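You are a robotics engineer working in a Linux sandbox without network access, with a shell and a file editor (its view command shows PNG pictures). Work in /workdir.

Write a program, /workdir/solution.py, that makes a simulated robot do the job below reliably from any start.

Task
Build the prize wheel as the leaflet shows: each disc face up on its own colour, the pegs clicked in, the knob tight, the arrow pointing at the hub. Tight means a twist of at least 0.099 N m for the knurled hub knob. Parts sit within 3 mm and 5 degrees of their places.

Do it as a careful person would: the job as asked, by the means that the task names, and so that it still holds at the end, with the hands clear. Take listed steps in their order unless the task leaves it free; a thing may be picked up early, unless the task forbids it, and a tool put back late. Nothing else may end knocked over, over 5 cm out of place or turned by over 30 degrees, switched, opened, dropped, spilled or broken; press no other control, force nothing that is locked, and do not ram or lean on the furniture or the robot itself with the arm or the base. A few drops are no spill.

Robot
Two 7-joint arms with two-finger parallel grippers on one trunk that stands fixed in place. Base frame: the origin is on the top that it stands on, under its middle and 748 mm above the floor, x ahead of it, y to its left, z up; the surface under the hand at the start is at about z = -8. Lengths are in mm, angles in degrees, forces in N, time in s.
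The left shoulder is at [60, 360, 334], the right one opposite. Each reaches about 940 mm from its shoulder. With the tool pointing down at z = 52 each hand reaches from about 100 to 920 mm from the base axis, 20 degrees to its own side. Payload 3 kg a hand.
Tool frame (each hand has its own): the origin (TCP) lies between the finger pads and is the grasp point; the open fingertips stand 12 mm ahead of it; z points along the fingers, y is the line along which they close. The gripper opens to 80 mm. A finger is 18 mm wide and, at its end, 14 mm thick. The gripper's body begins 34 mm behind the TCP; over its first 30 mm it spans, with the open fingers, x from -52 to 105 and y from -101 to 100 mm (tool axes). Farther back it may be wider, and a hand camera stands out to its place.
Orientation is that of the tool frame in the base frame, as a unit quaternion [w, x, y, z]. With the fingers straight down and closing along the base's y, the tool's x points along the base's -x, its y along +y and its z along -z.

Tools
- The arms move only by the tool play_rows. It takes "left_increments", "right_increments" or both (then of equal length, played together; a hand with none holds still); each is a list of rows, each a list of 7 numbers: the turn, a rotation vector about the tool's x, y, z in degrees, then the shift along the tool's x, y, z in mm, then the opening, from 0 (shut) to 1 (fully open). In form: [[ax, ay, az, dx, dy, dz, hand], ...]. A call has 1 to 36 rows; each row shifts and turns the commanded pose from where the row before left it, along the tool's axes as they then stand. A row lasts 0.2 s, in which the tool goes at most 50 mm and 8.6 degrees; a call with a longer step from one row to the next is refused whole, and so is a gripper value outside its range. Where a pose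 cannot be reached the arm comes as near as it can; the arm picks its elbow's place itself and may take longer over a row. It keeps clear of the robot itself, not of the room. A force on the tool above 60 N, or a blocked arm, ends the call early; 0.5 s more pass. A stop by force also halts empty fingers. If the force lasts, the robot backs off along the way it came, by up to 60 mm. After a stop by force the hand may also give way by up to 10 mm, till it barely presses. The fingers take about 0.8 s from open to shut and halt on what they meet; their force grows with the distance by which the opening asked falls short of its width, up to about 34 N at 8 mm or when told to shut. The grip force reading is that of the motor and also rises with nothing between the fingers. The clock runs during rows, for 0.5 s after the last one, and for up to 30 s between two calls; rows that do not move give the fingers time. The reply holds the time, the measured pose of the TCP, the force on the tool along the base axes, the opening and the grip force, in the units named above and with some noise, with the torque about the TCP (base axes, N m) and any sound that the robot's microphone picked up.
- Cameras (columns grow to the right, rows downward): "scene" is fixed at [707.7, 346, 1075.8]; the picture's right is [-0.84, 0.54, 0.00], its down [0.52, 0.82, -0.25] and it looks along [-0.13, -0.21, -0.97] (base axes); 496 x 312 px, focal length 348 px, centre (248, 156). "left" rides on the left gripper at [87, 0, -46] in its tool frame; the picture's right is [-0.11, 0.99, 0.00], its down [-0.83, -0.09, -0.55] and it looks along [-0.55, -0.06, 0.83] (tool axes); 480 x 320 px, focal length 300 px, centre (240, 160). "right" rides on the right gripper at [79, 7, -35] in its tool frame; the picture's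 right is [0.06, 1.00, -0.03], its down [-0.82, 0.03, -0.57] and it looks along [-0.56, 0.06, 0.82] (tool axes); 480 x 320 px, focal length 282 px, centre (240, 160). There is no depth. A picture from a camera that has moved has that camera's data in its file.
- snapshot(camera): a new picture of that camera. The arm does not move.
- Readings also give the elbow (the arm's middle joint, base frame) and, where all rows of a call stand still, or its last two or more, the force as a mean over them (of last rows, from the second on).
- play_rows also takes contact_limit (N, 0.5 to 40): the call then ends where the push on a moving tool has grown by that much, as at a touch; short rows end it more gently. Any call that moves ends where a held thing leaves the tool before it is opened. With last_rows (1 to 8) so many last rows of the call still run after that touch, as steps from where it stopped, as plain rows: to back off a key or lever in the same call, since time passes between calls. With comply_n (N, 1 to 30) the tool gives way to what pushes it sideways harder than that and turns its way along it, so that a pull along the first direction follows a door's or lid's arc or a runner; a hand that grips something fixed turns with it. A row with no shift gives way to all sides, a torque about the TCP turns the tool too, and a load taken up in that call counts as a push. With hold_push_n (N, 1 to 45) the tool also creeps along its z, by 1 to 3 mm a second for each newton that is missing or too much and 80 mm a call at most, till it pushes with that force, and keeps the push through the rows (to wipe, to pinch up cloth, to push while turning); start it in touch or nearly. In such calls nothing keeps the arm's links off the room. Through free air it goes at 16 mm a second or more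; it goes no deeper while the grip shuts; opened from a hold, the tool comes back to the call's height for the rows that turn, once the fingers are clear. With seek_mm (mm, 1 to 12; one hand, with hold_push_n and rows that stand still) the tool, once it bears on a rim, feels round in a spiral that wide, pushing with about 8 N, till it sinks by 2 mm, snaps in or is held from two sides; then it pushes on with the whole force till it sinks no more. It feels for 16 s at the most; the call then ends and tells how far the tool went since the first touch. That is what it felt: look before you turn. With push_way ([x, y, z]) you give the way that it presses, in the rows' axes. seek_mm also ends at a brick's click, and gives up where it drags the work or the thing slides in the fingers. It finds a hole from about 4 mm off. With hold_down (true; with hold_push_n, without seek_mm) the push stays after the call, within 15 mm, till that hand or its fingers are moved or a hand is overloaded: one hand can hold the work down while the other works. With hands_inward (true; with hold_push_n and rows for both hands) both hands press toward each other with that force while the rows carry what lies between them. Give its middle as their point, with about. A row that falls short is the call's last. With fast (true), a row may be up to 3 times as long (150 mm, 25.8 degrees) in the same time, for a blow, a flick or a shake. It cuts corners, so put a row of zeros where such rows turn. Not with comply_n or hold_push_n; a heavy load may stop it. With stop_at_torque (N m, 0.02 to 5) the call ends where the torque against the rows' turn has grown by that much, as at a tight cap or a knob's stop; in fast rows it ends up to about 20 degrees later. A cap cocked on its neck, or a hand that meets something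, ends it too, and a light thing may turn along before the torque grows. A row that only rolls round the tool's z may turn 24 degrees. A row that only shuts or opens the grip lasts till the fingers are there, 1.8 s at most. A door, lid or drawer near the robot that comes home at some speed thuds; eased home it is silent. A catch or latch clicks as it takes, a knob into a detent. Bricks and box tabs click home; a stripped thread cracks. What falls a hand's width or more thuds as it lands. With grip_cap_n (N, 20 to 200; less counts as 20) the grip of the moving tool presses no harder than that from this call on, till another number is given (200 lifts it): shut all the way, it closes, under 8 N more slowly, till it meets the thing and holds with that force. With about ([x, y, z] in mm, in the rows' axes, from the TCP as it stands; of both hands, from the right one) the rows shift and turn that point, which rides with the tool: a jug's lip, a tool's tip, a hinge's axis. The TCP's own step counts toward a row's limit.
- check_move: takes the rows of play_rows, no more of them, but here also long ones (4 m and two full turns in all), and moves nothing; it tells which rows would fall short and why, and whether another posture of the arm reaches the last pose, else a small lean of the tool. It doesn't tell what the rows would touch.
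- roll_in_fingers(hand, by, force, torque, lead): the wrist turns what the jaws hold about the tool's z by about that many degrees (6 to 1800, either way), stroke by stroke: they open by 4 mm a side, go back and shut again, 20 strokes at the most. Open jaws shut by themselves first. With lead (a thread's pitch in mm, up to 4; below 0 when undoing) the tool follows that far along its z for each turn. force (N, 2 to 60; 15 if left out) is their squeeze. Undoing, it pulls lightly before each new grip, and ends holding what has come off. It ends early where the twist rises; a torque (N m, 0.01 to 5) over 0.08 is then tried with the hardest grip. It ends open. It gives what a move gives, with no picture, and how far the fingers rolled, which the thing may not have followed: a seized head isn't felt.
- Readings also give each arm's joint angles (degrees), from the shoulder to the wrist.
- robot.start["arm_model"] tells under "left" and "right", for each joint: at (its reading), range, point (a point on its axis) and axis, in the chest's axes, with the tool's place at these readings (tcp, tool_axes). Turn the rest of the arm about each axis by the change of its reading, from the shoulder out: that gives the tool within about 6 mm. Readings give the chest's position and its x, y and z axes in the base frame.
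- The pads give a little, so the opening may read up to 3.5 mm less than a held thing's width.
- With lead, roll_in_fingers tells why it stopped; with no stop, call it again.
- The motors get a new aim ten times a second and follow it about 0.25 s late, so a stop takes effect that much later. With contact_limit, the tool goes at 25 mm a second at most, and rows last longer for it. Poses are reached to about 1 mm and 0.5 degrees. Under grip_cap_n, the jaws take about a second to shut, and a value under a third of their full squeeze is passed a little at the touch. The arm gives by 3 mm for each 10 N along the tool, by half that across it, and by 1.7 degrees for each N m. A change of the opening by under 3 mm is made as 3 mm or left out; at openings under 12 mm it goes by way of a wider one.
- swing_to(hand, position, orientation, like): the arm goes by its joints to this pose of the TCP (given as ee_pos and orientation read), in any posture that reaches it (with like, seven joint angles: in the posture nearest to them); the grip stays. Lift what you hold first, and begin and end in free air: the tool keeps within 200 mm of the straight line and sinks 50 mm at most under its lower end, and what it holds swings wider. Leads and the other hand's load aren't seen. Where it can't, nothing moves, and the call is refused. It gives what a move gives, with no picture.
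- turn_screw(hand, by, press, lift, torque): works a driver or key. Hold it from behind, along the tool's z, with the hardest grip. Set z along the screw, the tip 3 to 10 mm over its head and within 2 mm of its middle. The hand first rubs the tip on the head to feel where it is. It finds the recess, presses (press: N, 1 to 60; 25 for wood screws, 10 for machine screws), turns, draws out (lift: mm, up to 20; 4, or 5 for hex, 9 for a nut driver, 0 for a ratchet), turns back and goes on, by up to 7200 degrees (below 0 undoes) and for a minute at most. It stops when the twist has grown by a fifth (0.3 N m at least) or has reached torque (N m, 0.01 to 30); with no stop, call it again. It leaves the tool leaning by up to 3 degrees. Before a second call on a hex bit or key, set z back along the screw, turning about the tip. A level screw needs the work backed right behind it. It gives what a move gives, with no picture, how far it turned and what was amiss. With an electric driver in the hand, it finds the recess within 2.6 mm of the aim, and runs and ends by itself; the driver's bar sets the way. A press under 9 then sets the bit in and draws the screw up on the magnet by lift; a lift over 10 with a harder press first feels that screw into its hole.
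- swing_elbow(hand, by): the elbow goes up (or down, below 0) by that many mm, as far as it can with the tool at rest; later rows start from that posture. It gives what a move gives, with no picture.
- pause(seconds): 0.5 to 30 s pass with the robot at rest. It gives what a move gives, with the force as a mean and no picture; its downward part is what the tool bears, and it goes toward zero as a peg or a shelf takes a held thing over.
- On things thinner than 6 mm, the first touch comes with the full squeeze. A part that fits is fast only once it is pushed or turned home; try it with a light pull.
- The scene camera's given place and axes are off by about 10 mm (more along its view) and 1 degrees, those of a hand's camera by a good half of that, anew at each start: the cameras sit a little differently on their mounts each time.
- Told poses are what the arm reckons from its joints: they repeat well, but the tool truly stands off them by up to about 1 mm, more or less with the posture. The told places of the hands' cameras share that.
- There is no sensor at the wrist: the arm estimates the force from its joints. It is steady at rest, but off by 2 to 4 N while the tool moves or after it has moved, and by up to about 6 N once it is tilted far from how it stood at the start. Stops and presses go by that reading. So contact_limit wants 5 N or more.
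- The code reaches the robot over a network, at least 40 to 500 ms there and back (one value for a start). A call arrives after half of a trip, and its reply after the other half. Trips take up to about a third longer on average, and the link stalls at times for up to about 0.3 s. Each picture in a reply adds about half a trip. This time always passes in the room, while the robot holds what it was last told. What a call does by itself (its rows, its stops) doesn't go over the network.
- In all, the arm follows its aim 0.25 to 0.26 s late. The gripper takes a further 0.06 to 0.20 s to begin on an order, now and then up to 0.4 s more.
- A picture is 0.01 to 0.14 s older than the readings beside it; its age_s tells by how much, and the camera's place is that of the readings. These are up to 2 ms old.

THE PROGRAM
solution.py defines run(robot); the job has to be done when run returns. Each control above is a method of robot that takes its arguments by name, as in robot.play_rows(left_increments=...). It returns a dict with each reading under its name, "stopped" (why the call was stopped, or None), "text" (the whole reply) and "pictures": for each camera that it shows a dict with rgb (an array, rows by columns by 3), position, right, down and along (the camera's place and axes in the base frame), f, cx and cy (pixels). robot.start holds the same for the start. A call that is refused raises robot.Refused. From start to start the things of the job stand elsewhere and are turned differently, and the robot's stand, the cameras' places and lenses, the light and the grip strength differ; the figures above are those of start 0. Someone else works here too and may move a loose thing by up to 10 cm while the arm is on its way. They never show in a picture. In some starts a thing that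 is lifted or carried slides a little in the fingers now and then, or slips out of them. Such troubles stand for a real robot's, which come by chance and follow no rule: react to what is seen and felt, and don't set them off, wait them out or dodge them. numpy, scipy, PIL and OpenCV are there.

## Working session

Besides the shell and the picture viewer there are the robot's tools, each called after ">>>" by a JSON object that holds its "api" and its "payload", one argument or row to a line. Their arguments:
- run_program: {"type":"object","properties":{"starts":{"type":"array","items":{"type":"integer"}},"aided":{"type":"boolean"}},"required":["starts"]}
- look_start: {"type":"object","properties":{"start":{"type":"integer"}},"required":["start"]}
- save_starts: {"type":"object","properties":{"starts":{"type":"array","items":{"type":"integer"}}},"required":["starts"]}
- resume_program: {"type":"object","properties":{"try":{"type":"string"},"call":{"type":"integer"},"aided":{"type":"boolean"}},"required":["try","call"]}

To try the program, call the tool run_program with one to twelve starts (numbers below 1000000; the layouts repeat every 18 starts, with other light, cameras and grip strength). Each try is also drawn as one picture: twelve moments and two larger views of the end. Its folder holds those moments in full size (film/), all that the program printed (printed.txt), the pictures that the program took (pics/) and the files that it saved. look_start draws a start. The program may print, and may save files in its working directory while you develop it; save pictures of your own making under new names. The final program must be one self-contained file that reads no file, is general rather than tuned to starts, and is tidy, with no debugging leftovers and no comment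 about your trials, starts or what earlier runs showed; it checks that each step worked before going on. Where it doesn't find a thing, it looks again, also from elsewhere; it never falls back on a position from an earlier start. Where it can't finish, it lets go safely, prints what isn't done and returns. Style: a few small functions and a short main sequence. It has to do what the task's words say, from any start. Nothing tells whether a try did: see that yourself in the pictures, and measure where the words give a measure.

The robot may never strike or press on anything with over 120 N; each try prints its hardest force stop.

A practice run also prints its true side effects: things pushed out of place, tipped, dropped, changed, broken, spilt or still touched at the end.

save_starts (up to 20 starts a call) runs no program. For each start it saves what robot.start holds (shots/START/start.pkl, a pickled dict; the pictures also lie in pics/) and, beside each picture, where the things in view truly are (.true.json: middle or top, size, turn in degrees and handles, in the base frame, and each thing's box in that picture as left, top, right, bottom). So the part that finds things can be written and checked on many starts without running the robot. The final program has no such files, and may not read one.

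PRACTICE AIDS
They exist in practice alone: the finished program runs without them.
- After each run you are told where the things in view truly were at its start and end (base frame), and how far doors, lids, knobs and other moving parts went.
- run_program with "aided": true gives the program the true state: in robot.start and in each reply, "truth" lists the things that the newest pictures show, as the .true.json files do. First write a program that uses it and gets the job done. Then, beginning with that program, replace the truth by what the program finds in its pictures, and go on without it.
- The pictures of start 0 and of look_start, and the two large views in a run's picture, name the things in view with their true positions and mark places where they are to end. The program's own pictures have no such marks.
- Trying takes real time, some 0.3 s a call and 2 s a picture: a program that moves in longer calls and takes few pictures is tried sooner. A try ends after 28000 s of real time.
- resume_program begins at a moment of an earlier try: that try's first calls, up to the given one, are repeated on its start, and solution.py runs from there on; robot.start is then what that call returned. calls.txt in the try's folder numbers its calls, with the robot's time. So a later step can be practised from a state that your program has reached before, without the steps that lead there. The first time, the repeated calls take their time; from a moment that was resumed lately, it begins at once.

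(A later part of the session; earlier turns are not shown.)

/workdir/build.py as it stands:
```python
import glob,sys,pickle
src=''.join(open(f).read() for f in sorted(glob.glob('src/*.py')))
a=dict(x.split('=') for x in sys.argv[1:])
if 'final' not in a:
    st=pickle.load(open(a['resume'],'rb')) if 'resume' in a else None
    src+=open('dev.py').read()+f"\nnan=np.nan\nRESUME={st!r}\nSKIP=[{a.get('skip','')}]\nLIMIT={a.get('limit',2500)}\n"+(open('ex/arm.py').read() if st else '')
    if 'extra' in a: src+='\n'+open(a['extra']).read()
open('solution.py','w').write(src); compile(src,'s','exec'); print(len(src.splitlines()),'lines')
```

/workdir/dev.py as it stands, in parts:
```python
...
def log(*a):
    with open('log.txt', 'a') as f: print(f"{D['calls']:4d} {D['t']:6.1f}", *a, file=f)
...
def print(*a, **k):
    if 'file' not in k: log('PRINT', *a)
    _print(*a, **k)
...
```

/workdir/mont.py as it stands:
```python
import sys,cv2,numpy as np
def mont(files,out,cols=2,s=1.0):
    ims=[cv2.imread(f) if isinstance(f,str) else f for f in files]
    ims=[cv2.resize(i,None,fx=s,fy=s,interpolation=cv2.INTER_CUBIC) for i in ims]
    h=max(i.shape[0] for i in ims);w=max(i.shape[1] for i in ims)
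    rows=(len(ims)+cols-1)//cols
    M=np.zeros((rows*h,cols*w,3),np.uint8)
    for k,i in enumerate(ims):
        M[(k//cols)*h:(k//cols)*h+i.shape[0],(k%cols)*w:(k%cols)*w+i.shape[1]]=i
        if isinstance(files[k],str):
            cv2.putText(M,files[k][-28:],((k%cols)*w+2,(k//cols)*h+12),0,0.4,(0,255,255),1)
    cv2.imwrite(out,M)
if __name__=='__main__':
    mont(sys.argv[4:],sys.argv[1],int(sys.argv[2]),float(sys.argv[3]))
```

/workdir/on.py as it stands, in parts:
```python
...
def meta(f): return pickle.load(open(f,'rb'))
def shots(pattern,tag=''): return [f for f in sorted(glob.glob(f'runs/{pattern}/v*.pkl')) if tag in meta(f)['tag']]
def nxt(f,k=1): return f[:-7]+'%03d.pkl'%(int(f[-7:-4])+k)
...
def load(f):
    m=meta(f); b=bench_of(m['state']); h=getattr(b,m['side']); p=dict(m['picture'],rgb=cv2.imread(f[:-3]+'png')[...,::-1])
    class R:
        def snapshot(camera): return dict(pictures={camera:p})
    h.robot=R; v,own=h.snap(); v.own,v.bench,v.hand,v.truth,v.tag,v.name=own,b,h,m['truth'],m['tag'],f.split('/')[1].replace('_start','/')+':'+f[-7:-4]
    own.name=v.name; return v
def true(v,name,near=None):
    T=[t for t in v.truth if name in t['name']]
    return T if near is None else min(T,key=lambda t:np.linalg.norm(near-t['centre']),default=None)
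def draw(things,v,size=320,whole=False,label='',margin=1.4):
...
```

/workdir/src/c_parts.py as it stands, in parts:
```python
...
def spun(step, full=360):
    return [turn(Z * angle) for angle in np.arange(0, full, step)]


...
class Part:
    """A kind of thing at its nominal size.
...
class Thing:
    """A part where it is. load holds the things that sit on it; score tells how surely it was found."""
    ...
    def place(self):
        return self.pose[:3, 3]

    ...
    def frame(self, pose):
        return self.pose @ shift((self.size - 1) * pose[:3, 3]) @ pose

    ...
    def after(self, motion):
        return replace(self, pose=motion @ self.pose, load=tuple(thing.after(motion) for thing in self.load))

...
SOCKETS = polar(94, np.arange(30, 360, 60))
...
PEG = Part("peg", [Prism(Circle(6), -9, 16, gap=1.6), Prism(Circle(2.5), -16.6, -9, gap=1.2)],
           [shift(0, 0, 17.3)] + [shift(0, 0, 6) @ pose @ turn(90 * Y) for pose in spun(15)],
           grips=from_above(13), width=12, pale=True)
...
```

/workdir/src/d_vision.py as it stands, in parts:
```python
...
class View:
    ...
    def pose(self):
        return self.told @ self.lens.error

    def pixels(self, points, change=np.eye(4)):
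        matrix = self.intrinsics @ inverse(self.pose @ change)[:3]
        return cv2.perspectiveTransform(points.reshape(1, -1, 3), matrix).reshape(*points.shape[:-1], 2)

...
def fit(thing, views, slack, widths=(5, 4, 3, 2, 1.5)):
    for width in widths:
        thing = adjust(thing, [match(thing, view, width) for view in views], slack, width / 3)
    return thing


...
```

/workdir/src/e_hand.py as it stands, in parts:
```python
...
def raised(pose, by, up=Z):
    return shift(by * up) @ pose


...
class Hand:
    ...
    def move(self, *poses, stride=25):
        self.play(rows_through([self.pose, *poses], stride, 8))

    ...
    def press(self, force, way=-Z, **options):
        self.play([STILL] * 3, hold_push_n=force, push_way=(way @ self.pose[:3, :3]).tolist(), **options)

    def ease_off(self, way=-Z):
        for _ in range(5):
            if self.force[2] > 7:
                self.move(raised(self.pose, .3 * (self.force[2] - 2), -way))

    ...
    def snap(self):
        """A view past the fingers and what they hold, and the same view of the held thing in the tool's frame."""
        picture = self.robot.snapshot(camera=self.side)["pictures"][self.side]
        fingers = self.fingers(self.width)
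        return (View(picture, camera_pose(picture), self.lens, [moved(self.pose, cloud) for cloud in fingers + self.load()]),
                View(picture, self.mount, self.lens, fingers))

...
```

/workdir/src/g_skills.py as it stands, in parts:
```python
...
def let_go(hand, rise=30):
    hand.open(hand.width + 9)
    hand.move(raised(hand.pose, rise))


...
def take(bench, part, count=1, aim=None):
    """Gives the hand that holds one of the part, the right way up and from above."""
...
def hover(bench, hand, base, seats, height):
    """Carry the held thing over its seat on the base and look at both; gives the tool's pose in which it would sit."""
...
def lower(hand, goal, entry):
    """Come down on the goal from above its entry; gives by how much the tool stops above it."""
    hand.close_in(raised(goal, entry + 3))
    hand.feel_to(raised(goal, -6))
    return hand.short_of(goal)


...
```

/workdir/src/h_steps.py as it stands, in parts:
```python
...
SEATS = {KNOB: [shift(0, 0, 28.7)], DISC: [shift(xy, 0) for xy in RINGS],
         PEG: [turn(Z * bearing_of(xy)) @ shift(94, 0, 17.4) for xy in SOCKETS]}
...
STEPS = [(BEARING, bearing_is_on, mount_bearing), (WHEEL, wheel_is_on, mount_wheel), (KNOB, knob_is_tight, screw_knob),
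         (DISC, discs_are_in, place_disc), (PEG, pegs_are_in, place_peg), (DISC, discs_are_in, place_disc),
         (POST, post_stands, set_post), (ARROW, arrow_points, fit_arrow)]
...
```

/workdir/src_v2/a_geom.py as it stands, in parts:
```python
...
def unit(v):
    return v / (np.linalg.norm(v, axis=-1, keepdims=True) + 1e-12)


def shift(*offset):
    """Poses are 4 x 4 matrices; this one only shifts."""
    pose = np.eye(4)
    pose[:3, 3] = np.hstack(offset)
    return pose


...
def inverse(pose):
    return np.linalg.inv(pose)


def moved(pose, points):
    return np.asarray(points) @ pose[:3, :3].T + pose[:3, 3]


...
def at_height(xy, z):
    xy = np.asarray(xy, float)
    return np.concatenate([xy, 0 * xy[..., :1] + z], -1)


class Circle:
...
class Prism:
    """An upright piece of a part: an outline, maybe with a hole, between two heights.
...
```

>>> {"api": "resume_program", "payload": {
  "try": "019_start19",
  "call": 296,
  "aided": true
}}

```text
start 19: the program ran to its end; ended at 1479 s after 730 calls; force stops 0; side effects: none; picture: runs/020_start19/film.png
truly, at the start (base frame, mm): prize wheel stand middle [484.0, 28.0, 31.0], turned 85.0 degrees; nylon bearing middle [636.0, -234.0, 12.0], turned 112.0 degrees; six-colour prize wheel middle [467.0, -273.0, 24.0], turned 39.0 degrees; red prize disc middle [379.0, 351.0, 8.0], turned -119.0 degrees; yellow prize disc middle [510.0, 326.0, 13.0], turned -144.0 degrees; green prize disc middle [411.0, 271.0, 13.0], turned -175.0 degrees; orange prize disc middle [373.0, 459.0, 1.0], turned 58.0 degrees; blue prize disc middle [507.0, 442.0, 13.0], turned -6.0 degrees; purple prize disc middle [486.0, 250.0, 13.0], turned 25.0 degrees; pointer post middle [598.0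, -398.0, 43.0], turned -158.0 degrees; arrow pointer middle [616.0, 503.0, 0.0], turned -155.0 degrees; rim peg middle [563.0, 177.0, 0.0], turned 12.0 degrees; rim peg middle [569.0, 262.0, 11.0], turned 135.0 degrees; rim peg middle [620.0, 385.0, 11.0], turned 94.0 degrees; rim peg middle [628.0, 163.0, 0.0], turned 6.0 degrees; rim peg middle [695.0, 243.0, 11.0], turned 114.0 degrees
truly, at the end (base frame, mm): prize wheel stand middle [484.0, 28.0, 31.0], turned 85.0 degrees; six-colour prize wheel middle [484.0, 29.0, 43.0], turned 106.0 degrees; red prize disc middle [466.0, 90.0, 40.0], turned -160.0 degrees; yellow prize disc middle [422.0, 44.0, 40.0], turned -39.0 degrees; green prize disc middle [440.0, -17.0, 40.0], turned 65.0 degrees; orange prize disc middle [502.0, -33.0, 40.0], turned 27.0 degrees; blue prize disc middle [546.0, 13.0, 40.0], turned -51.0 degrees; purple prize disc middle [529.0, 74.0, 40.0], turned 41.0 degrees; pointer post middle [598.0, -398.0, 43.0], turned -158.0 degrees; arrow pointer middle [616.0, 503.0, 0.0], turned -155.0 degrees; rim peg middle [563.0, 177.0, 0.0], turned 12.0 degrees; rim peg middle [569.0, 262.0, 12.0], turned 135.0 degrees; rim peg middle [557.0, 477.0, 0.0], turned -106.0 degrees; rim peg middle [628.0, 163.0, 0.0], turned 6.0 degrees; rim peg middle [695.0, 243.0, 12.0], turned 114.0 degrees; rim peg middle [481.0, -220.0, 23.0], turned -150.0 degrees
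Mishap: the peg does not find its hole
Mishap: the peg does not find its hole
Mishap: the peg does not find its hole
Mishap: the peg does not find its hole
Mishap: the peg does not find its hole
Mishap: the peg does not find its hole
Not done: peg, disc, post, arrow
end 1479.4 calls 1026 pics 37
```

```bash
cd /workdir && grep "GRID\|HOVER\|PICK\|INSPECT\|PRINT" runs/020_start19/log.txt | sed 's/, / /g; s/  */ /g' | cut -c1-170 | head -50; grep LOWER runs/020_start19/log.txt | awk '{printf "%s ",$4}'
```

```text
 311 640.4 INSPECT guess [669.4 331.7 23.5] 0.47 -> peg [669.1 333. 23.5] tilt 0 ERR [-25.9 90. 11.5] true tilt 90 rim pe c 0.42
 319 651.7 PICK held [ 0. 0. 12.9] [ 89.8 155.9 -0. ]
 321 655.7 HOVER goal [477.4 -65.6 63.6] x [-0.6 0.8 0. ] crowd 0.2 held [ 0. 0. 12.9] peg [476.7 -66.6 75.3] tilt 0 ERR [ -86.3 -243.6 75.3] true tilt 90 rim pe
 325 660.2 GRID [-3.5 0.5] 5.2 [-0.5 -0.1 2.7]
 329 664.6 GRID [-2.7 0.1] 5.5 [-0.9 0.9 3. ]
 333 669.0 GRID [-2.5 -0. ] 5.3 [-1.3 -0.5 3.1]
 337 673.5 GRID [-1.5 0.5] 5.3 [-2.5 0.3 3.2]
 341 677.9 GRID [-1.4 0.2] 5.4 [-1.7 -2.1 2.4]
 345 682.3 GRID [-0.8 0.3] 5.6 [-1. -0.9 1.9]
 349 686.9 GRID [-0.2 0.1] 5.5 [-0.4 -1.1 3.1]
 353 691.3 GRID [ 0.1 -0.2] 5.3 [-0.7 -0.5 1.5]
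 357 695.7 GRID [ 0.8 -0. ] 5.3 [-1.8 -0.7 2.7]
 361 700.1 GRID [ 1.2 -0.2] 5.6 [-0.5 1.1 2.4]
 365 704.5 GRID [ 2.2 -0.1] 5.8 [-2.9 -0.9 2.4]
 369 709.0 GRID [-0.9 -2.8] 5.4 [-0.9 -2. 2.9]
 373 713.4 GRID [-1. -2.7] 5.5 [-0.1 -0.1 2.8]
 377 717.9 GRID [-0.1 -1.9] 5.3 [-1.5 -1.8 3.5]
 381 722.3 GRID [-0.8 -1. ] 5.3 [-2.2 -0.8 3. ]
 385 726.6 GRID [-0.5 -0.6] 5.4 [-1.8 -0.2 3.6]
 389 731.1 GRID [-1.1 -0.3] 5.5 [-1.6 -0.7 3.1]
 393 735.5 GRID [-1. 0.7] 5.5 [-1. -2.2 2.5]
 397 740.0 GRID [-0.9 1.2] 5.4 [-1.3 0.3 2.9]
 401 744.3 GRID [-0.9 1.7] 5.5 [-1.3 0.3 2.5]
 405 748.7 GRID [-1.1 2.3] 5.3 [-0.3 -0.1 3.4]
 409 753.2 GRID [-1.2 2.9] 5.3 [-1.4 -0.5 3.5]
 412 756.6 HOVER goal [473.6 -64.8 63.6] x [-0.6 0.8 0. ] crowd 0.2 held [ 0. 0. 12.9] peg [475.6 -66.3 75. ] tilt 0 ERR [ -87.4 -243.3 75. ] true tilt 90 rim pe
 500 851.0 PRINT Mishap: the peg does not find its hole
 507 860.5 HOVER goal [471.8 -64.6 63.6] x [-0.9 -0.4 0. ] crowd 0.3 held [ 0. 0. 12.9] peg [472.2 -65.2 74.2] tilt 0 ERR [ -90.8 -242.2 74.2] true tilt 90 rim pe
 595 955.3 PRINT Mishap: the peg does not find its hole
 615 1001.4 INSPECT guess [ 481.3 -220.7 23.5] 0.56 -> peg [ 480.9 -220.6 23.5] tilt 0 ERR [ -82.1 -397.6 23.5] true tilt 90 rim pe c 0.40
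 623 1012.5 PICK held [-0.3 0. 12.8] [ 0.4 -180. -0. ]
 625 1015.2 HOVER goal [467.3 -64.3 63.5] x [-0.2 -1. 0. ] crowd 0.2 held [-0.3 0. 12.8] peg [468. -63.1 75. ] tilt 0 ERR [ -95. -240.1 75. ] true tilt 90 rim pe
 713 1108.2 PRINT Mishap: the peg does not find its hole
 720 1119.5 HOVER goal [466.6 -64.3 63.5] x [ 0.6 -0.8 0. ] crowd 0.2 held [-0.3 0. 12.8] peg [465.6 -64.2 74.4] tilt 0 ERR [ -97.4 -241.2 74.4] true tilt 90 rim pe
 808 1212.2 PRINT Mishap: the peg does not find its hole
 827 1257.8 INSPECT guess [ 481.4 -220.4 23.5] 0.54 -> peg [ 481.4 -220.8 23.5] tilt 0 ERR [ -81.6 -397.8 23.5] true tilt 90 rim pe c 0.41
 835 1269.1 PICK held [-0.4 0. 12.4] [ 46.6 173.5 -0.4]
 837 1272.0 HOVER goal [463.4 -63.5 63.1] x [-0.7 -0.7 0. ] crowd 0.2 held [-0.4 0. 12.4] peg [463.2 -63.7 75.8] tilt 0 ERR [ -99.8 -240.7 75.8] true tilt 90 rim pe
 925 1365.9 PRINT Mishap: the peg does not find its hole
 932 1375.2 HOVER goal [462.7 -63.5 63.1] x [ 0.3 -1. 0. ] crowd 0.2 held [-0.4 0. 12.4] peg [462.4 -62.7 74.9] tilt 1 ERR [-100.6 -239.7 74.9] true tilt 90 rim pe
1020 1467.4 PRINT Mishap: the peg does not find its hole
1025 1476.9 PRINT Not done: peg disc post arrow
1026 1479.4 PRINT end 1479.4 calls 1026 pics 37
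5.2 5.5 5.3 5.3 5.4 5.6 5.5 5.3 5.3 5.6 5.8 5.4 5.5 5.3 5.3 5.4 5.5 5.5 5.4 5.5 5.3 5.3 5.3 4.5 4.9 4.7 5.3 5.4 4.7 5.1 5.2 5.0 5.3 4.4 5.3 4.9 5.2 5.3 5.2 5.4 5.0 5.5 5.2 5.3 5.5 4.7 4.1 4.9 5.0 5.2 5.2 5.2 5.5 5.0 4.7 5.1 5.3 4.8 5.5 5.1 5.1 4.8 5.3 4.8 5.1 4.5 7.7 7.0 6.9 6.7 6.8 7.1 7.7 7.3 7.4 7.7 6.9 7.5 7.9 7.2 7.8 7.5 7.8 7.3 7.7 7.4 7.7 7.4 8.5 8.2 7.8 7.9 7.7 7.8 8.2 8.6 7.8 8.9 8.4 8.8 8.7 8.7 8.8 8.7 8.8 8.4 8.9 8.5 8.9 8.5 7.8 6.9 7.2 6.8 6.8 6.8 7.5 7.3 7.8 7.6 6.6 7.4 7.9 7.4 7.8 7.3 7.7 6.9 7.6 7.2 7.8 7.3 8.7 7.6 7.8 7.8 7.8 8.1 8.1 8.6 8.2 8.9 8.5 8.5 8.8 8.6 8.7 8.4 8.6 8.5 8.7 8.3 8.8 8.3 
```

```bash
cd /workdir && cat > t31.py <<'E'
from on import *
ims=[]
fs=shots('020_start19','hover')
for f in fs[:4]:
    v=load(f); b=v.bench; w=b.fixed['wheel']; w2=fit(w,[v],(2,2,0,0,0,2))
    k=np.argmin([np.linalg.norm(w2.frame(s)[:3,3]-v.hand.pose[:3,3]) for s in SEATS[PEG]])
    so=Thing(Part('s',[Prism(Circle(7.2),0,8.4,Circle(3.5),gap=1.5)]),w2.frame(shift(SOCKETS[k],0)),w2.size)
    ims+=[draw([so,v.hand.held.after(v.hand.pose)],v,480,False,margin=1.15)]
    print(f,w2.place,w2.size,so.place,true(v,'six'))
mont(ims,'/tmp/m.png',2)
E
./py t31.py
```

```text
runs/020_start19/v009.pkl [485.24  28.22  33.33] 1.0014335436102195 [477.4  -65.59  33.33] [{'name': 'six-colour prize wheel', 'centre': [484.0, 29.0, 43.0], 'size': [210.0, 210.0, 36.0], 'yaw': 116.0, 'tilt': 0, 'foot_top_z': [25.0, 61.0]}]
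runs/020_start19/v010.pkl [485.22  28.64  33.33] 1.0014335436102195 [473.61 -64.78  33.33] [{'name': 'six-colour prize wheel', 'centre': [484.0, 29.0, 43.0], 'size': [210.0, 210.0, 36.0], 'yaw': 114.0, 'tilt': 0, 'foot_top_z': [25.0, 61.0]}]
runs/020_start19/v013.pkl [484.39  28.67  33.33] 1.0014335436102195 [471.79 -64.61  33.33] [{'name': 'six-colour prize wheel', 'centre': [484.0, 29.0, 43.0], 'size': [210.0, 210.0, 36.0], 'yaw': 113.0, 'tilt': 0, 'foot_top_z': [25.0, 61.0]}]
runs/020_start19/v022.pkl [484.14  28.55  33.33] 1.0014335436102195 [467.37 -64.08  33.33] [{'name': 'six-colour prize wheel', 'centre': [484.0, 28.0, 43.0], 'size': [210.0, 210.0, 36.0], 'yaw': 110.0, 'tilt': 0, 'foot_top_z': [25.0, 61.0]}]
```

View /tmp/m.png

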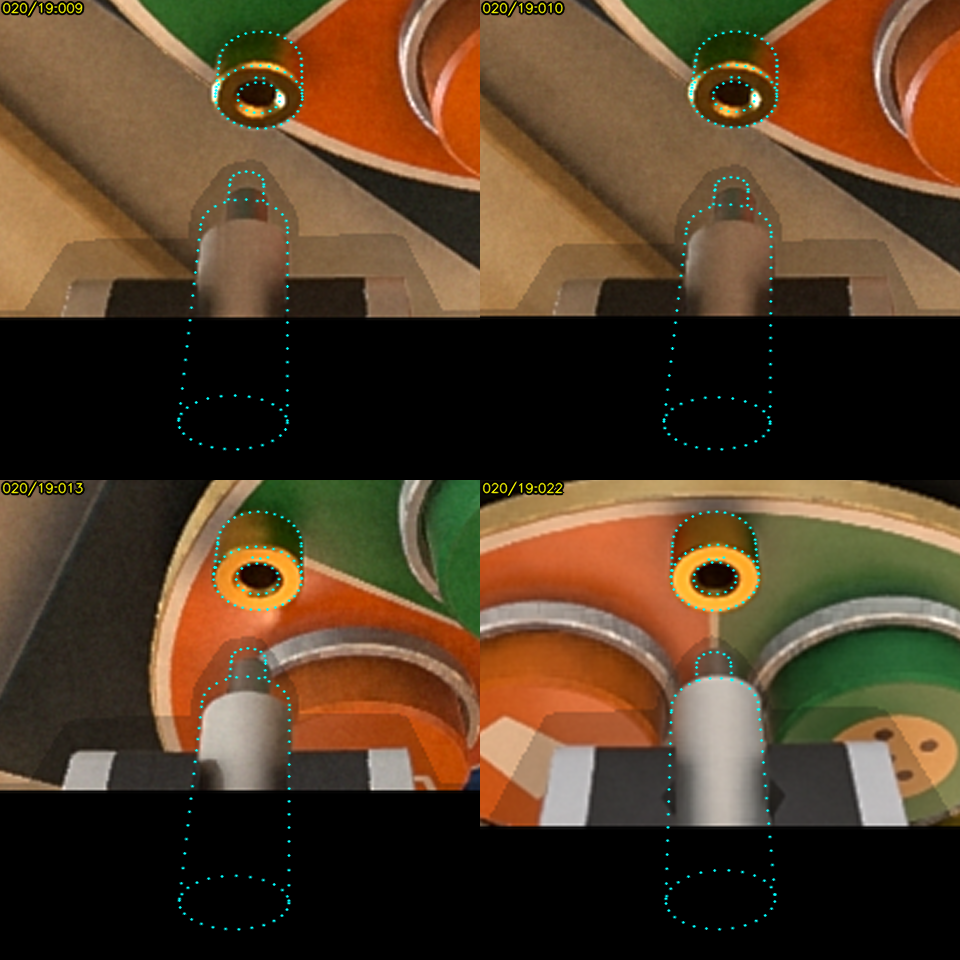

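```bash
cd /workdir
ls runs/011_start0; grep -n -i "peg\|seek\|snap" runs/011_start0/printed.txt | cut -c1-420 | head -50
```

```text
calls.txt
film
film.png
my_000_left_disc.pkl
my_000_left_disc.png
my_001_left_disc.pkl
my_001_left_disc.png
my_002_left_peg.pkl
my_002_left_peg.png
my_003_left_peg.pkl
my_003_left_peg.png
my_004_left_peg.pkl
my_004_left_peg.png
my_005_left_peg.pkl
my_005_left_peg.png
my_006_left_held.pkl
my_006_left_held.png
my_007_right_side.pkl
my_007_right_side.png
my_008_right_front.pkl
my_008_right_front.png
my_009_right_front.pkl
my_009_right_front.png
my_010_right_ho.pkl
my_010_right_ho.png
my_011_scene_ho.pkl
my_011_scene_ho.png
my_012_right_ho.pkl
my_012_right_ho.png
my_013_right_ho.pkl
my_013_right_ho.png
my_014_left_ho.pkl
my_014_left_ho.png
pics
printed.txt
solution.py
10:peg grip play_rows 266.9 [572.2, 255.0, 34.3] F [-0.2, 0.3, 1.2] M [-0.01, 0.17, -0.06] w 11.1 33.8 
14:seek play_rows 281.7 [581.8, -45.3, 66.8] F [-0.2, 0.7, 2.8] M [0.01, 0.02, -0.04] w 11.1 34.8 {'stopped': 'and): it sank and bears again, or is held from two sides', 'the left tool went since the first touch': '[-4.5, -1.4, -0.2]'}
16:push play_rows 287.1 [585.1, -48.2, 58.4] F [-3.2, 4.4, 31.2] M [0.05, 0.04, -0.06] w 11.1 33.8 {'heard': 'snap'}
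```

```bash
cd /workdir && for r in 017_start18 019_start18 019_start24 019_start27; do echo $r; sed -n '/pegs_are_in/,/post_stands/p' runs/$r/log.txt | grep "HOVER\|LOWER\|place_peg.press\|let_go.open" | sed 's/, / /g; s/  */ /g; s/\[ /[/g' | awk '/HOVER/{printf "\nH %s %s %s held %s %s %s | ",$5,$6,$7,$15,$16,$17; on=1} /LOWER/{printf "L %s (%s %s) ",$4,$6,$7} /press/{printf "P(%s) %s %s %s F%s %s %s %s | ",$3,$6,$7,$8,$10,$11,$12,($0~/snap/?"SNAP":"")} /let_go/&&on{printf "end %s %s %s",$6,$7,$8; on=0}'; echo; done | tr -d '[]'
```

```text
017_start18

H 517.2 -81.1 63.5 held held 0.2 -0. | L 3.5 (1.5 0.2) P(l) 520.3 -81.9 57.4 F-3.8 8.5 43.4 SNAP | end 518.0 -82.0 58.5
H 430.4 -40.8 63.7 held held -1.3 0.5 | L 4.4 (0.8 0.8) P(l) 433.6 -43.0 57.3 F-4.6 5.6 45.2 SNAP | end 431.8 -40.5 58.4
H 597. -24.7 67.7 held held -0.9 -0.2 | L 1.9 (0.8 0.9) P(r) 601.2 -20.9 63.2 F-5.7 -2.5 43.5 SNAP | end 598.7 -25.5 64.3
019_start18

H 481.4 -76.2 63.3 held held 0.1 0.5 | L 3.3 (-0.1 -0.3) P(l) 485.4 -78.3 58.0 F-4.1 10.2 43.6 SNAP | end 482.1 -77.0 59.6
H 576.2 -55. 63.2 held 0.3 0.1 13.2 | L 5.8 (0.7 -0.2) P(l) 579.7 -56.2 59.9 F-8.8 13.9 44.8  | L 2.3 (0.6 -0.3) P(l) 576.5 -55.6 58.8 F-13.4 13.5 44.7 SNAP | end 575.6 -55.7 59.8
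H 416.2 -1.8 67.3 held held 0.3 0.2 | L 4.7 (0.7 1.3) P(r) 416.7 1.1 63.2 F-8.5 -4.1 44.0 SNAP | end 416.8 -0.6 63.7
H 604. 34.9 67.4 held held -0.1 0.1 | L 4.7 (0.3 0.1) P(r) 606.8 36.7 57.8 F-3.7 -4.7 34.4 SNAP | end 606.7 34.8 58.4
H 447.1 88.4 66.8 held held -0.6 0.1 | L 3.5 (0.8 0.9) P(r) 450.9 92.9 63.2 F-1.7 -3.2 42.3 SNAP | end 448.0 90.4 64.0
H 542.6 108. 66.7 held held 1.1 0.2 | L 6.0 (0.9 0.2) P(r) 545.7 111.1 58.5 F-2.8 -3.1 33.5 SNAP | end 543.4 111.7 59.1
019_start24

H 455.6 37.6 65.9 held held 0.2 -0. | L 5.4 (1.1 0.5) P(r) 460.6 38.6 69.9 F-3.8 -13.2 44.7  | L 5.7 (-0.2 0.5) P(r) 459.1 37.3 64.4 F-1.3 -2.7 0.8 SNAP | end 459.2 37.3 64.4
H 376.2 73.2 62.6 held held -0. 0.8 | L 4.8 (0.3 -0.7) P(l) 377.8 70.7 60.2 F-3.2 1.7 45.6 SNAP | end 376.8 72.3 61.3
H 529.2 92.7 66.2 held held 1.4 0. | L 5.4 (0.3 0.2) P(r) 531.6 97.0 63.9 F-3.8 -4.7 35.8 SNAP | end 530.0 93.1 65.1
H 365.7 159.6 65.9 held held 0.9 -0.3 | L 5.5 (0.7 0.1) P(r) 368.2 164.8 64.0 F-4.6 -6.3 43.1 SNAP | end 366.2 160.7 64.9
H 518.7 178.6 66.5 held held -0. -0.4 | L 5.0 (-0.1 0.9) P(r) 519.2 181.2 69.8 F-13.7 -16.1 45.4  | L 6.5 (0.9 0.1) P(r) 519.6 179.3 64.0 F-13.6 -15.3 45.2 SNAP | end 519.6 178.5 64.6
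H 438.5 214.5 66.5 held held 0.6 -0.2 | L 5.1 (0.5 0.5) P(r) 442.6 215.6 70.1 F-4.8 -15.4 44.3  | end 439.9 215.1 65.0
019_start27

H 515.9 -26.3 58.5 held held -0.3 -0.4 | L 5.2 (0.4 -0.4) P(l) 520.9 -27.4 52.7 F-4.0 7.0 43.4 SNAP | end 517.1 -27.2 53.8
H 595.4 10.1 63.4 held held -2.4 -0.1 | L 3.2 (1.6 -0.1) P(r) 601.1 13.3 58.1 F-1.1 -7.0 42.5 SNAP | end 596.9 9.9 59.0
H 441.4 23.6 63. held 0.2 held -2.4 | L 4.1 (1.5 1.2) P(r) 443.5 25.9 54.6 F-2.7 1.1 23.9 SNAP | end 443.1 24.6 54.6
H 604.1 98.1 62.9 held held -0.9 -0.3 | L 3.8 (0.7 -0.2) P(r) 607.2 100.6 57.8 F-8.8 -8.8 43.1 SNAP | end 605.8 99.0 58.5
```

```bash
cd /workdir && cat > ex/x1.py <<'E'
_n=[0]
def place_peg(bench):
    _n[0]+=1
    hand = take(bench, PEG)
    wheel = bench.fixed["wheel"]
    socket = min(set(range(6)) - set(bench.filled[PEG]), key=lambda k: wheel.frame(SEATS[PEG][k])[1, 3])
    H=lambda: hover(bench, hand, bench.fixed["wheel"], [SEATS[PEG][socket] @ pose for pose in spun(15)], 24)
    goal = H()
    way = unit(at_height(.22 * unit((hand.joints.points[1] - hand.pose[:3, 3])[:2]), -1))
    rel=lambda: np.round((inverse(goal)@hand.pose)[:3,3]*[1,1,-1],1)
    if _n[0]==1:
        for o in [(x,0) for x in (-3,-2,-1,0,1,2,3)]+[(0,y) for y in (-3,-2,-1,0,1,2,3)]:
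            lower(hand, goal@shift(o,0), 7); a=rel(); hand.press(15,way); hand.press(15,way); b=rel(); f=hand.force; hand.snap(); hand.ease_off(way)
            log('GRID', a, b, f, hand.heard)
            hand.move(raised(hand.pose,15)); view=hand.snap()[0]
            w=bench.fixed['wheel']; w2=fit(w,[view],(2,2,0,0,0,2)); bench.fixed['wheel']=w2
            goal[:3,3]=(w2.frame(SEATS[PEG][socket])[:3,3]-goal[:3,:3]@hand.held.place)
    lower(hand, goal, 8); log('RAMP',rel(),hand.force); hand.heard=''
    for i in range(12):
        hand.move(raised(hand.pose,1.8,way)); log('RAMP',rel(),hand.force,hand.heard,hand.width)
        if hand.force[2]>46: break
    hand.ease_off(way); log('RAMP end',rel(),hand.force); hand.snap()
    let_go(hand, 40)
    hand.snap()
    bench.filled[PEG].append(socket)
    if _n[0]==3: raise SystemError('done')
STEPS[4]=(PEG,pegs_are_in,place_peg)
E
python3 build.py resume=runs/019_start19/s0296.pkl extra=ex/x1.py limit=1100
```

```text
1535 lines
```

>>> {"api": "resume_program", "payload": {
  "try": "019_start19",
  "call": 296,
  "aided": true
}}

```text
start 19: the program ran to its end; ended at 1139 s after 287 calls; force stops 0; side effects: none; picture: runs/021_start19/film.png
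truly, at the start (base frame, mm): prize wheel stand middle [484.0, 28.0, 31.0], turned 85.0 degrees; nylon bearing middle [636.0, -234.0, 12.0], turned 112.0 degrees; six-colour prize wheel middle [467.0, -273.0, 24.0], turned 39.0 degrees; red prize disc middle [379.0, 351.0, 8.0], turned -119.0 degrees; yellow prize disc middle [510.0, 326.0, 13.0], turned -144.0 degrees; green prize disc middle [411.0, 271.0, 13.0], turned -175.0 degrees; orange prize disc middle [373.0, 459.0, 1.0], turned 58.0 degrees; blue prize disc middle [507.0, 442.0, 13.0], turned -6.0 degrees; purple prize disc middle [486.0, 250.0, 13.0], turned 25.0 degrees; pointer post middle [598.0, -398.0, 43.0], turned -158.0 degrees; arrow pointer middle [616.0, 503.0, 0.0], turned -155.0 degrees; rim peg middle [563.0, 177.0, 0.0], turned 12.0 degrees; rim peg middle [569.0, 262.0, 11.0], turned 135.0 degrees; rim peg middle [620.0, 385.0, 11.0], turned 94.0 degrees; rim peg middle [628.0, 163.0, 0.0], turned 6.0 degrees; rim peg middle [695.0, 243.0, 11.0], turned 114.0 degrees
truly, at the end (base frame, mm): prize wheel stand middle [484.0, 28.0, 31.0], turned 85.0 degrees; six-colour prize wheel middle [484.0, 28.0, 43.0], turned 114.0 degrees; red prize disc middle [458.0, 87.0, 41.0], turned -151.0 degrees; yellow prize disc middle [420.0, 34.0, 40.0], turned -31.0 degrees; green prize disc middle [447.0, -23.0, 40.0], turned 74.0 degrees; orange prize disc middle [511.0, -30.0, 40.0], turned 36.0 degrees; blue prize disc middle [548.0, 22.0, 40.0], turned -43.0 degrees; purple prize disc middle [522.0, 81.0, 41.0], turned 49.0 degrees; pointer post middle [598.0, -398.0, 43.0], turned -158.0 degrees; arrow pointer middle [617.0, 503.0, 0.0], turned -155.0 degrees; rim peg middle [538.0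, 196.0, 0.0], turned -163.0 degrees; rim peg middle [569.0, 261.0, 12.0], turned 135.0 degrees; rim peg middle [557.0, 477.0, 0.0], turned -106.0 degrees; rim peg middle [628.0, 163.0, 0.0], turned 6.0 degrees; rim peg middle [695.0, 243.0, 12.0], turned 114.0 degrees; knurled hub knob middle [484.0, 28.0, 70.0], turned 149.0 degrees
Mishap: the peg slipped out of the fingers
Mishap: the fingers met something beside the peg
Mishap: the fingers met something beside the peg
Mishap: the fingers met something beside the peg
Mishap: the peg cannot be taken from above
Mishap: the fingers met something beside the peg
Mishap: the fingers met something beside the peg
    try: _run(spy)
         ~~~~^^^^^
  File "solution.py", line 1399, in run
    if not carry_out(bench, *step):
           ~~~~~~~~~^^^^^^^^^^^^^^
  File "solution.py", line 1492, in carry_out
    return _carry(b, part, done, work)
  File "solution.py", line 1383, in carry_out
    if is_done(bench):
       ~~~~~~~^^^^^^^
  File "solution.py", line 1490, in done
    if D['t'] > LIMIT: raise SystemError('time limit')
                       ^^^^^^^^^^^^^^^^^^^^^^^^^^^^^^^
SystemError: time limit

end 1138.9 calls 583 pics 76
```

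```bash
cd /workdir; grep "GRID\|RAMP\|PRINT" runs/021_start19/log.txt | sed 's/, / /g; s/  */ /g' | cut -c1-120 | head -70
```

```text
 320 655.4 PRINT Mishap: the peg slipped out of the fingers
 342 707.2 PRINT Mishap: the fingers met something beside the peg
 364 753.2 PRINT Mishap: the fingers met something beside the peg
 389 804.5 PRINT Mishap: the fingers met something beside the peg
 466 945.6 PRINT Mishap: the peg cannot be taken from above
 525 1052.3 RAMP [-0.4 0.2 7.5] [-1.2 0.4 4.3]
 526 1053.0 RAMP [-0.3 0.9 6.9] [-1. 0. 6.1] 10.8
 527 1053.8 RAMP [-0.5 0.8 6.5] [-1.3 -1. 9.3] 10.8
 528 1054.6 RAMP [-0.5 0.6 5.9] [-1.5 0.2 11.9] 10.8
 529 1055.3 RAMP [-0.5 0.4 5.6] [-2. -0.3 15.1] 10.8
 530 1056.1 RAMP [-0.5 0.4 5.4] [-1.3 -0.7 17.1] 10.8
 531 1056.9 RAMP [-0.9 0.3 4.9] [-1.5 -0.7 21.3] 10.8
 532 1057.6 RAMP [-1.4 0.5 4.4] [-0.8 0.4 23.4] 10.8
 533 1058.4 RAMP [-2.1 0.2 3.3] [-0.6 1.6 23. ] 10.8
 534 1059.2 RAMP [-2.1 0.4 2.1] [-1.3 2.6 24.5] 10.8
 535 1059.9 RAMP [-1.8 0.7 1.9] [-0.9 2.4 27.1] 10.8
 536 1060.7 RAMP [-1.8 0.4 1.4] [-1.2 1.7 30.7] 10.8
 537 1061.4 RAMP [-0.3 0.7 -3.5] [ 0.3 -0.8 23.8] 11.5
 539 1063.0 RAMP end [-0.3 2. -3.2] [0.3 2.5 5.6]
 560 1093.9 PRINT Mishap: the fingers met something beside the peg
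 582 1137.9 PRINT Mishap: the fingers met something beside the peg
 583 1138.9 PRINT try: _run(spy)
 583 1138.9 PRINT end 1138.9 calls 583 pics 76
```

```bash
cd /workdir && grep "INSPECT\|BEST\|PRINT\|pick.feel\|grip.open\|lay_down.feel" runs/021_start19/log.txt | sed 's/, / /g; s/  */ /g; s/\[ /[/g; s/guess \[[^]]*\]//; s/q \[[^]]*\]//' | cut -c1-125 | head -64
```

```text
 311 641.5 INSPECT  0.47 -> peg [669.1 332.9 23.5] tilt 0 ERR [0.1 -0.1 -1.5] true tilt 0 rim pe c 0.47
 311 641.5 BEST_GRIP [669.1 332.9 36.5] x [-0.5 0.9 -0. ] open 26 crowd 0.1 z [0. -0. -1.]
 317 650.5 l pick.feel_to 7 [669.5 333.0 36.5] F [-2.4 0.3 2.4] w 25.7  
 318 651.5 l grip.open 1 [669.4 333.0 36.5] F [-2.4 0.3 2.5] w 10.8  
 320 655.4 PRINT Mishap: the peg slipped out of the fingers
 336 699.2 INSPECT  0.41 -> peg [557.3 476.6 -0. ] tilt 90 ERR [0.3 -0.4 -0. ] true tilt 90 rim pe c 0.40
 336 699.2 BEST_GRIP [557. 476.7 7.8] x [-0.4 -0.9 -0. ] open 40 crowd 5.7 z [0. 0. -1.]
 342 707.2 l pick.feel_to 6 [557.4 476.2 17.3] F [-2.9 -0.1 2.0] w 40.0  {'stopped': 'TOUCH'}
 342 707.2 PRINT Mishap: the fingers met something beside the peg
 358 743.9 INSPECT  0.42 -> peg [558. 476.5 -0. ] tilt 90 ERR [1. -0.5 -0. ] true tilt 90 rim pe c 0.36
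 358 743.9 BEST_GRIP [557.7 476.6 7.8] x [0.4 0.9 -0. ] open 40 crowd 5.2 z [0. -0. -1.]
 364 753.2 l pick.feel_to 5 [558.1 475.8 17.6] F [-2.2 -0.5 2.5] w 40.0  {'stopped': 'TOUCH'}
 364 753.2 PRINT Mishap: the fingers met something beside the peg
 383 795.4 INSPECT  0.43 -> peg [557.6 476.3 -0. ] tilt 90 ERR [0.6 -0.7 -0. ] true tilt 90 rim pe c 0.33
 383 795.4 BEST_GRIP [556. 472.6 7.8] x [-0.3 -0.9 -0. ] open 38 crowd 5.1 z [0. 0. -1.]
 389 804.5 l pick.feel_to 6 [556.9 472.6 18.2] F [-1.5 -0.1 0.2] w 36.9  {'stopped': 'TOUCH'}
 389 804.5 PRINT Mishap: the fingers met something beside the peg
 406 845.1 INSPECT  0.40 -> peg [571.6 154.2 -0. ] tilt 90 ERR [-0.4 0.2 -0. ] true tilt 90 rim pe c 0.26
 406 845.1 BEST_GRIP [572.7 158.1 7.8] x [0.2 1. -0. ] open 40 crowd 1.0 z [-0. -0. -1.]
 412 855.8 l pick.feel_to 6 [573.1 157.8 7.4] F [-1.0 -0.4 1.4] w 40.0  
 413 856.8 l grip.open 1 [573.1 157.9 7.5] F [-1.0 -0.6 1.6] w 32.9  
 416 865.9 l lay_down.feel_to 11 [520.3 260.0 19.6] F [-1.4 0.3 2.2] w 32.9  {'stopped': 'TOUCH'}
 422 875.5 INSPECT  1.00 -> peg [521.5 263. 12.2] tilt 90 ERR [-0.5 -0. 0.2] true tilt 90 rim pe c 0.34
 422 875.5 BEST_GRIP [532.7 253.5 20. ] x [-0.8 0.6 -0. ] open 17 crowd 0.6 z [0. -0. -1.]
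 428 884.5 l pick.feel_to 6 [532.4 253.8 19.4] F [-0.5 -0.4 1.7] w 17.1  
 429 885.5 l grip.open 1 [532.4 253.8 19.5] F [-0.5 -0.3 1.9] w 10.5  
 432 893.2 l lay_down.feel_to 11 [520.7 260.1 19.4] F [-2.1 -0.6 1.1] w 10.5  {'stopped': 'TOUCH'}
 438 901.4 INSPECT  1.00 -> peg [506. 260.4 12.2] tilt 90 ERR [-1. 0.4 1.2] true tilt 90 rim pe c 0.30
 438 901.4 BEST_GRIP [517.7 260.3 20. ] x [-1. 0. -0.] open 17 crowd 0.7 z [0. -0. -1.]
 444 909.4 l pick.feel_to 6 [516.9 261.0 20.6] F [-0.6 -0.7 0.9] w 16.4  
 445 910.5 l grip.open 1 [516.9 261.0 20.7] F [-0.5 -0.5 1.0] w 10.5  
 448 918.1 l lay_down.feel_to 11 [520.1 259.7 20.4] F [-2.1 -0.4 2.7] w 10.5  {'stopped': 'TOUCH'}
 454 926.5 INSPECT  1.00 -> peg [509.1 260.5 12.2] tilt 90 ERR [-0.9 -0.5 1.2] true tilt 90 rim pe c 0.35
 454 926.5 BEST_GRIP [517.8 260.4 20. ] x [-1. 0. -0.] open 17 crowd 0.7 z [0. -0. -1.]
 460 934.5 l pick.feel_to 6 [517.1 261.7 19.0] F [-1.4 -1.3 1.3] w 16.4  
 461 935.4 l grip.open 1 [517.1 261.7 19.1] F [-1.8 -1.5 2.2] w 10.5  
 464 943.2 l lay_down.feel_to 11 [520.2 260.0 19.5] F [-1.7 -0.5 0.3] w 10.5  {'stopped': 'TOUCH'}
 466 945.6 PRINT Mishap: the peg cannot be taken from above
 485 986.5 INSPECT  0.44 -> peg [511.6 260. 12.2] tilt 90 ERR [-0.4 -0. 1.2] true tilt 90 rim pe c 0.32
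 485 986.5 BEST_GRIP [523.3 260.1 20. ] x [1. 0. -0.] open 17 crowd 0.3 z [-0. -0. -1.]
 491 996.8 l pick.feel_to 6 [523.2 259.1 19.9] F [-1.1 -1.0 1.0] w 16.4  
 492 997.8 l grip.open 1 [523.2 259.1 19.9] F [-1.8 -0.8 0.9] w 10.5  
 495 1005.5 l lay_down.feel_to 11 [520.0 259.4 19.8] F [-2.2 0.4 2.8] w 10.5  {'stopped': 'TOUCH'}
 501 1015.1 INSPECT  1.00 -> peg [509.1 256.1 12.2] tilt 90 ERR [-0.9 -0.9 1.2] true tilt 90 rim pe c 0.27
 501 1015.1 BEST_GRIP [502.5 254.4 20. ] x [-1. -0.3 -0. ] open 22 crowd 0.4 z [0. 0. -1.]
 507 1022.7 l pick.feel_to 6 [501.9 254.4 19.6] F [-1.1 0.8 1.3] w 22.6  
 508 1023.7 l grip.open 1 [502.0 254.4 19.7] F [-1.0 0.8 1.4] w 10.5  
 516 1040.0 r grip.open 1 [500.6 278.3 118.5] F [-1.1 0.5 2.1] w 10.8  
 554 1086.0 INSPECT  0.39 -> peg [557.4 476.4 -0. ] tilt 90 ERR [0.4 -0.6 -0. ] true tilt 90 rim pe c 0.37
 554 1086.0 BEST_GRIP [557.2 476.5 7.8] x [-0.4 -0.9 -0. ] open 40 crowd 5.5 z [0. 0. -1.]
 560 1093.9 l pick.feel_to 6 [557.7 476.9 17.4] F [-1.8 0.5 1.0] w 39.4  {'stopped': 'TOUCH'}
 560 1093.9 PRINT Mishap: the fingers met something beside the peg
 576 1129.7 INSPECT  0.40 -> peg [557.4 476.8 -0. ] tilt 90 ERR [0.4 -0.2 -0. ] true tilt 90 rim pe c 0.36
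 576 1129.7 BEST_GRIP [550.8 478.6 7.8] x [-1. 0.3 -0. ] open 16 crowd 8.4 z [0. -0. -1.]
 582 1137.9 l pick.feel_to 6 [550.6 478.9 17.7] F [-3.1 -1.2 1.9] w 16.4  {'stopped': 'TOUCH'}
 582 1137.9 PRINT Mishap: the fingers met something beside the peg
 583 1138.9 PRINT try: _run(spy)
 583 1138.9 PRINT end 1138.9 calls 583 pics 76
```

```bash
cd /workdir && cat > t32.py <<'E'
from on import *
ims=[]
fs=shots('021_start19','pick')
for f in fs[1],fs[6]:
    for g in nxt(f,-2),nxt(f,-1):
        v=load(g); b=v.bench
        ims+=[draw([t for t in b.loose+[b.fixed['left board'],*b.fixed['left board'].load] if moved(inverse(v.pose),t.place)[2]>50],v,420,True)]
    print([(t.part.name,t.place.round().tolist(),round(t.score,2)) for t in b.loose])
mont(ims,'/tmp/m.png',2)
E
./py t32.py
```

```text
[('post', [598.0, -401.0, -6.0], 0.18), ('post', [528.0, -352.0, 6.0], 0.12), ('post', [587.0, -81.0, -6.0], 0.12), ('post', [564.0, -258.0, 6.0], 0.11), ('post', [620.0, -239.0, -6.0], 0.1), ('post', [597.0, 23.0, -6.0], 0.1), ('post', [611.0, 5.0, -6.0], 0.1), ('post', [579.0, -259.0, 6.0], 0.09), ('arrow', [609.0, 499.0, -6.0], 0.42), ('peg', [695.0, 242.0, 12.0], 0.35), ('peg', [499.0, 242.0, 24.0], 0.19), ('peg', [559.0, 477.0, -0.0], 0.41), ('peg', [568.0, 262.0, 12.0], 0.36), ('peg', [768.0, 294.0, -0.0], 0.19), ('peg', [767.0, 282.0, -0.0], 0.17), ('peg', [572.0, 154.0, -0.0], 0.4), ('peg', [539.0, 196.0, -0.0], 0.35), ('peg', [629.0, 162.0, -0.0], 0.32), ('peg', [461.0, 89.0, 51.0], 0.18), ('peg', [423.0, 33.0, 51.0], 0.16), ('peg', [399.0, 104.0, 18.0], 0.16), ('peg', [406.0, -63.0, 18.0], 0.16)]
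[('post', [598.0, -401.0, -6.0], 0.18), ('post', [528.0, -352.0, 6.0], 0.12), ('post', [587.0, -81.0, -6.0], 0.12), ('post', [564.0, -258.0, 6.0], 0.11), ('post', [620.0, -239.0, -6.0], 0.1), ('post', [597.0, 23.0, -6.0], 0.1), ('post', [611.0, 5.0, -6.0], 0.1), ('post', [579.0, -259.0, 6.0], 0.09), ('arrow', [609.0, 499.0, -6.0], 0.42), ('peg', [695.0, 242.0, 12.0], 0.35), ('peg', [499.0, 242.0, 24.0], 0.19), ('peg', [568.0, 262.0, 12.0], 0.36), ('peg', [768.0, 294.0, -0.0], 0.19), ('peg', [767.0, 282.0, -0.0], 0.17), ('peg', [539.0, 196.0, -0.0], 0.35), ('peg', [629.0, 162.0, -0.0], 0.32), ('peg', [461.0, 89.0, 51.0], 0.18), ('peg', [423.0, 33.0, 51.0], 0.16), ('peg', [399.0, 104.0, 18.0], 0.16), ('peg', [406.0, -63.0, 18.0], 0.16), ('peg', [470.0, 616.0, -0.0], 0.33), ('peg', [419.0, 628.0, 12.0], 0.24), ('peg', [402.0, 518.0, -0.0], 0.23), ('peg', [409.0, 633.0, -0.0], 0.21), ('peg', [406.0, 648.0, -0.0], 0.17), ('peg', [412.0, 564.0, -0.0], 0.17), ('peg', [487.0, 610.0, -0.0], 0.16), ('peg', [714.0, 310.0, 12.0], 0.19), ('peg', [401.0, 633.0, 12.0], 0.15), ('peg', [558.0, 476.0, -0.0], 0.39), ('peg', [480.0, 607.0, 12.0], 0.33), ('peg', [421.0, 560.0, 12.0], 0.2), ('peg', [506.0, 260.0, 12.0], 1.0)]
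```

View /tmp/m.png

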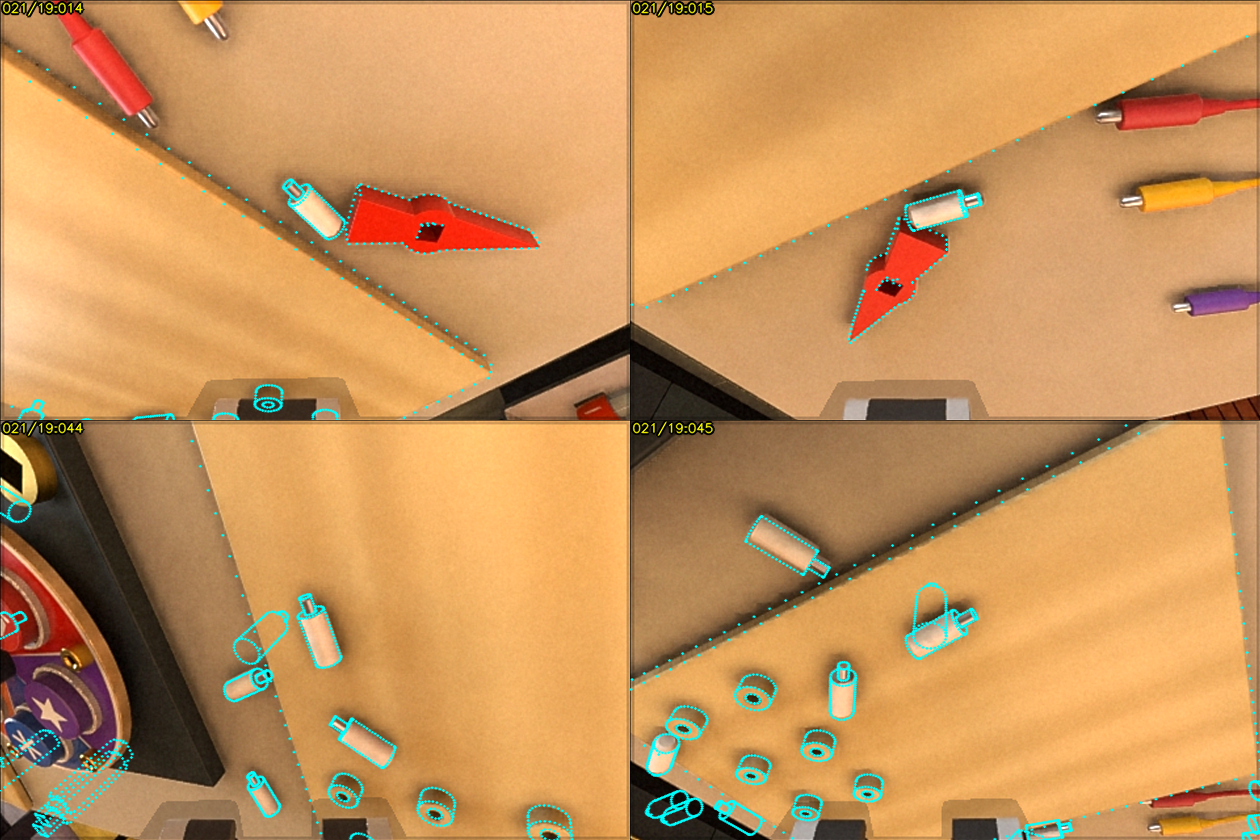

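```bash
cd /workdir && cat > t33.py <<'E'
from on import *
fs=[f for f in shots(sys.argv[1]) if meta(f)['tag'] in('place_peg','place_peg.hover')]
ims=[]
for f in fs[int(sys.argv[2]):int(sys.argv[3])]:
    v=load(f); im=cv2.imread(f[:-3]+'png'); c=v.pixels(moved(v.hand.pose,np.array([[0,0,42.]])))[0].astype(int); c[1]=min(c[1],255)
    im=cv2.resize(im[c[1]-65:c[1]+65,c[0]-50:c[0]+50],None,fx=2.4,fy=2.4,interpolation=cv2.INTER_CUBIC); cv2.putText(im,v.name,(2,12),0,.45,(0,255,255)); ims.append(im)
    t=true(v,'peg',v.hand.pose[:3,3]); print(v.name,v.hand.pose[:3,3],t and (t['centre'],t['tilt']))
mont(ims,'/tmp/m.png',min(len(ims),5))
E
./py t33.py 021_start19 0 9
```

```text
021/19:061 [476.9 -65.8  91.3] ([477.0, -67.0, 74.0], 1)
021/19:062 [475.  -64.7  62.9] ([475.0, -66.0, 53.0], 0)
021/19:063 [474.1 -66.6  99.9] ([475.0, -65.0, 55.0], 1)
```

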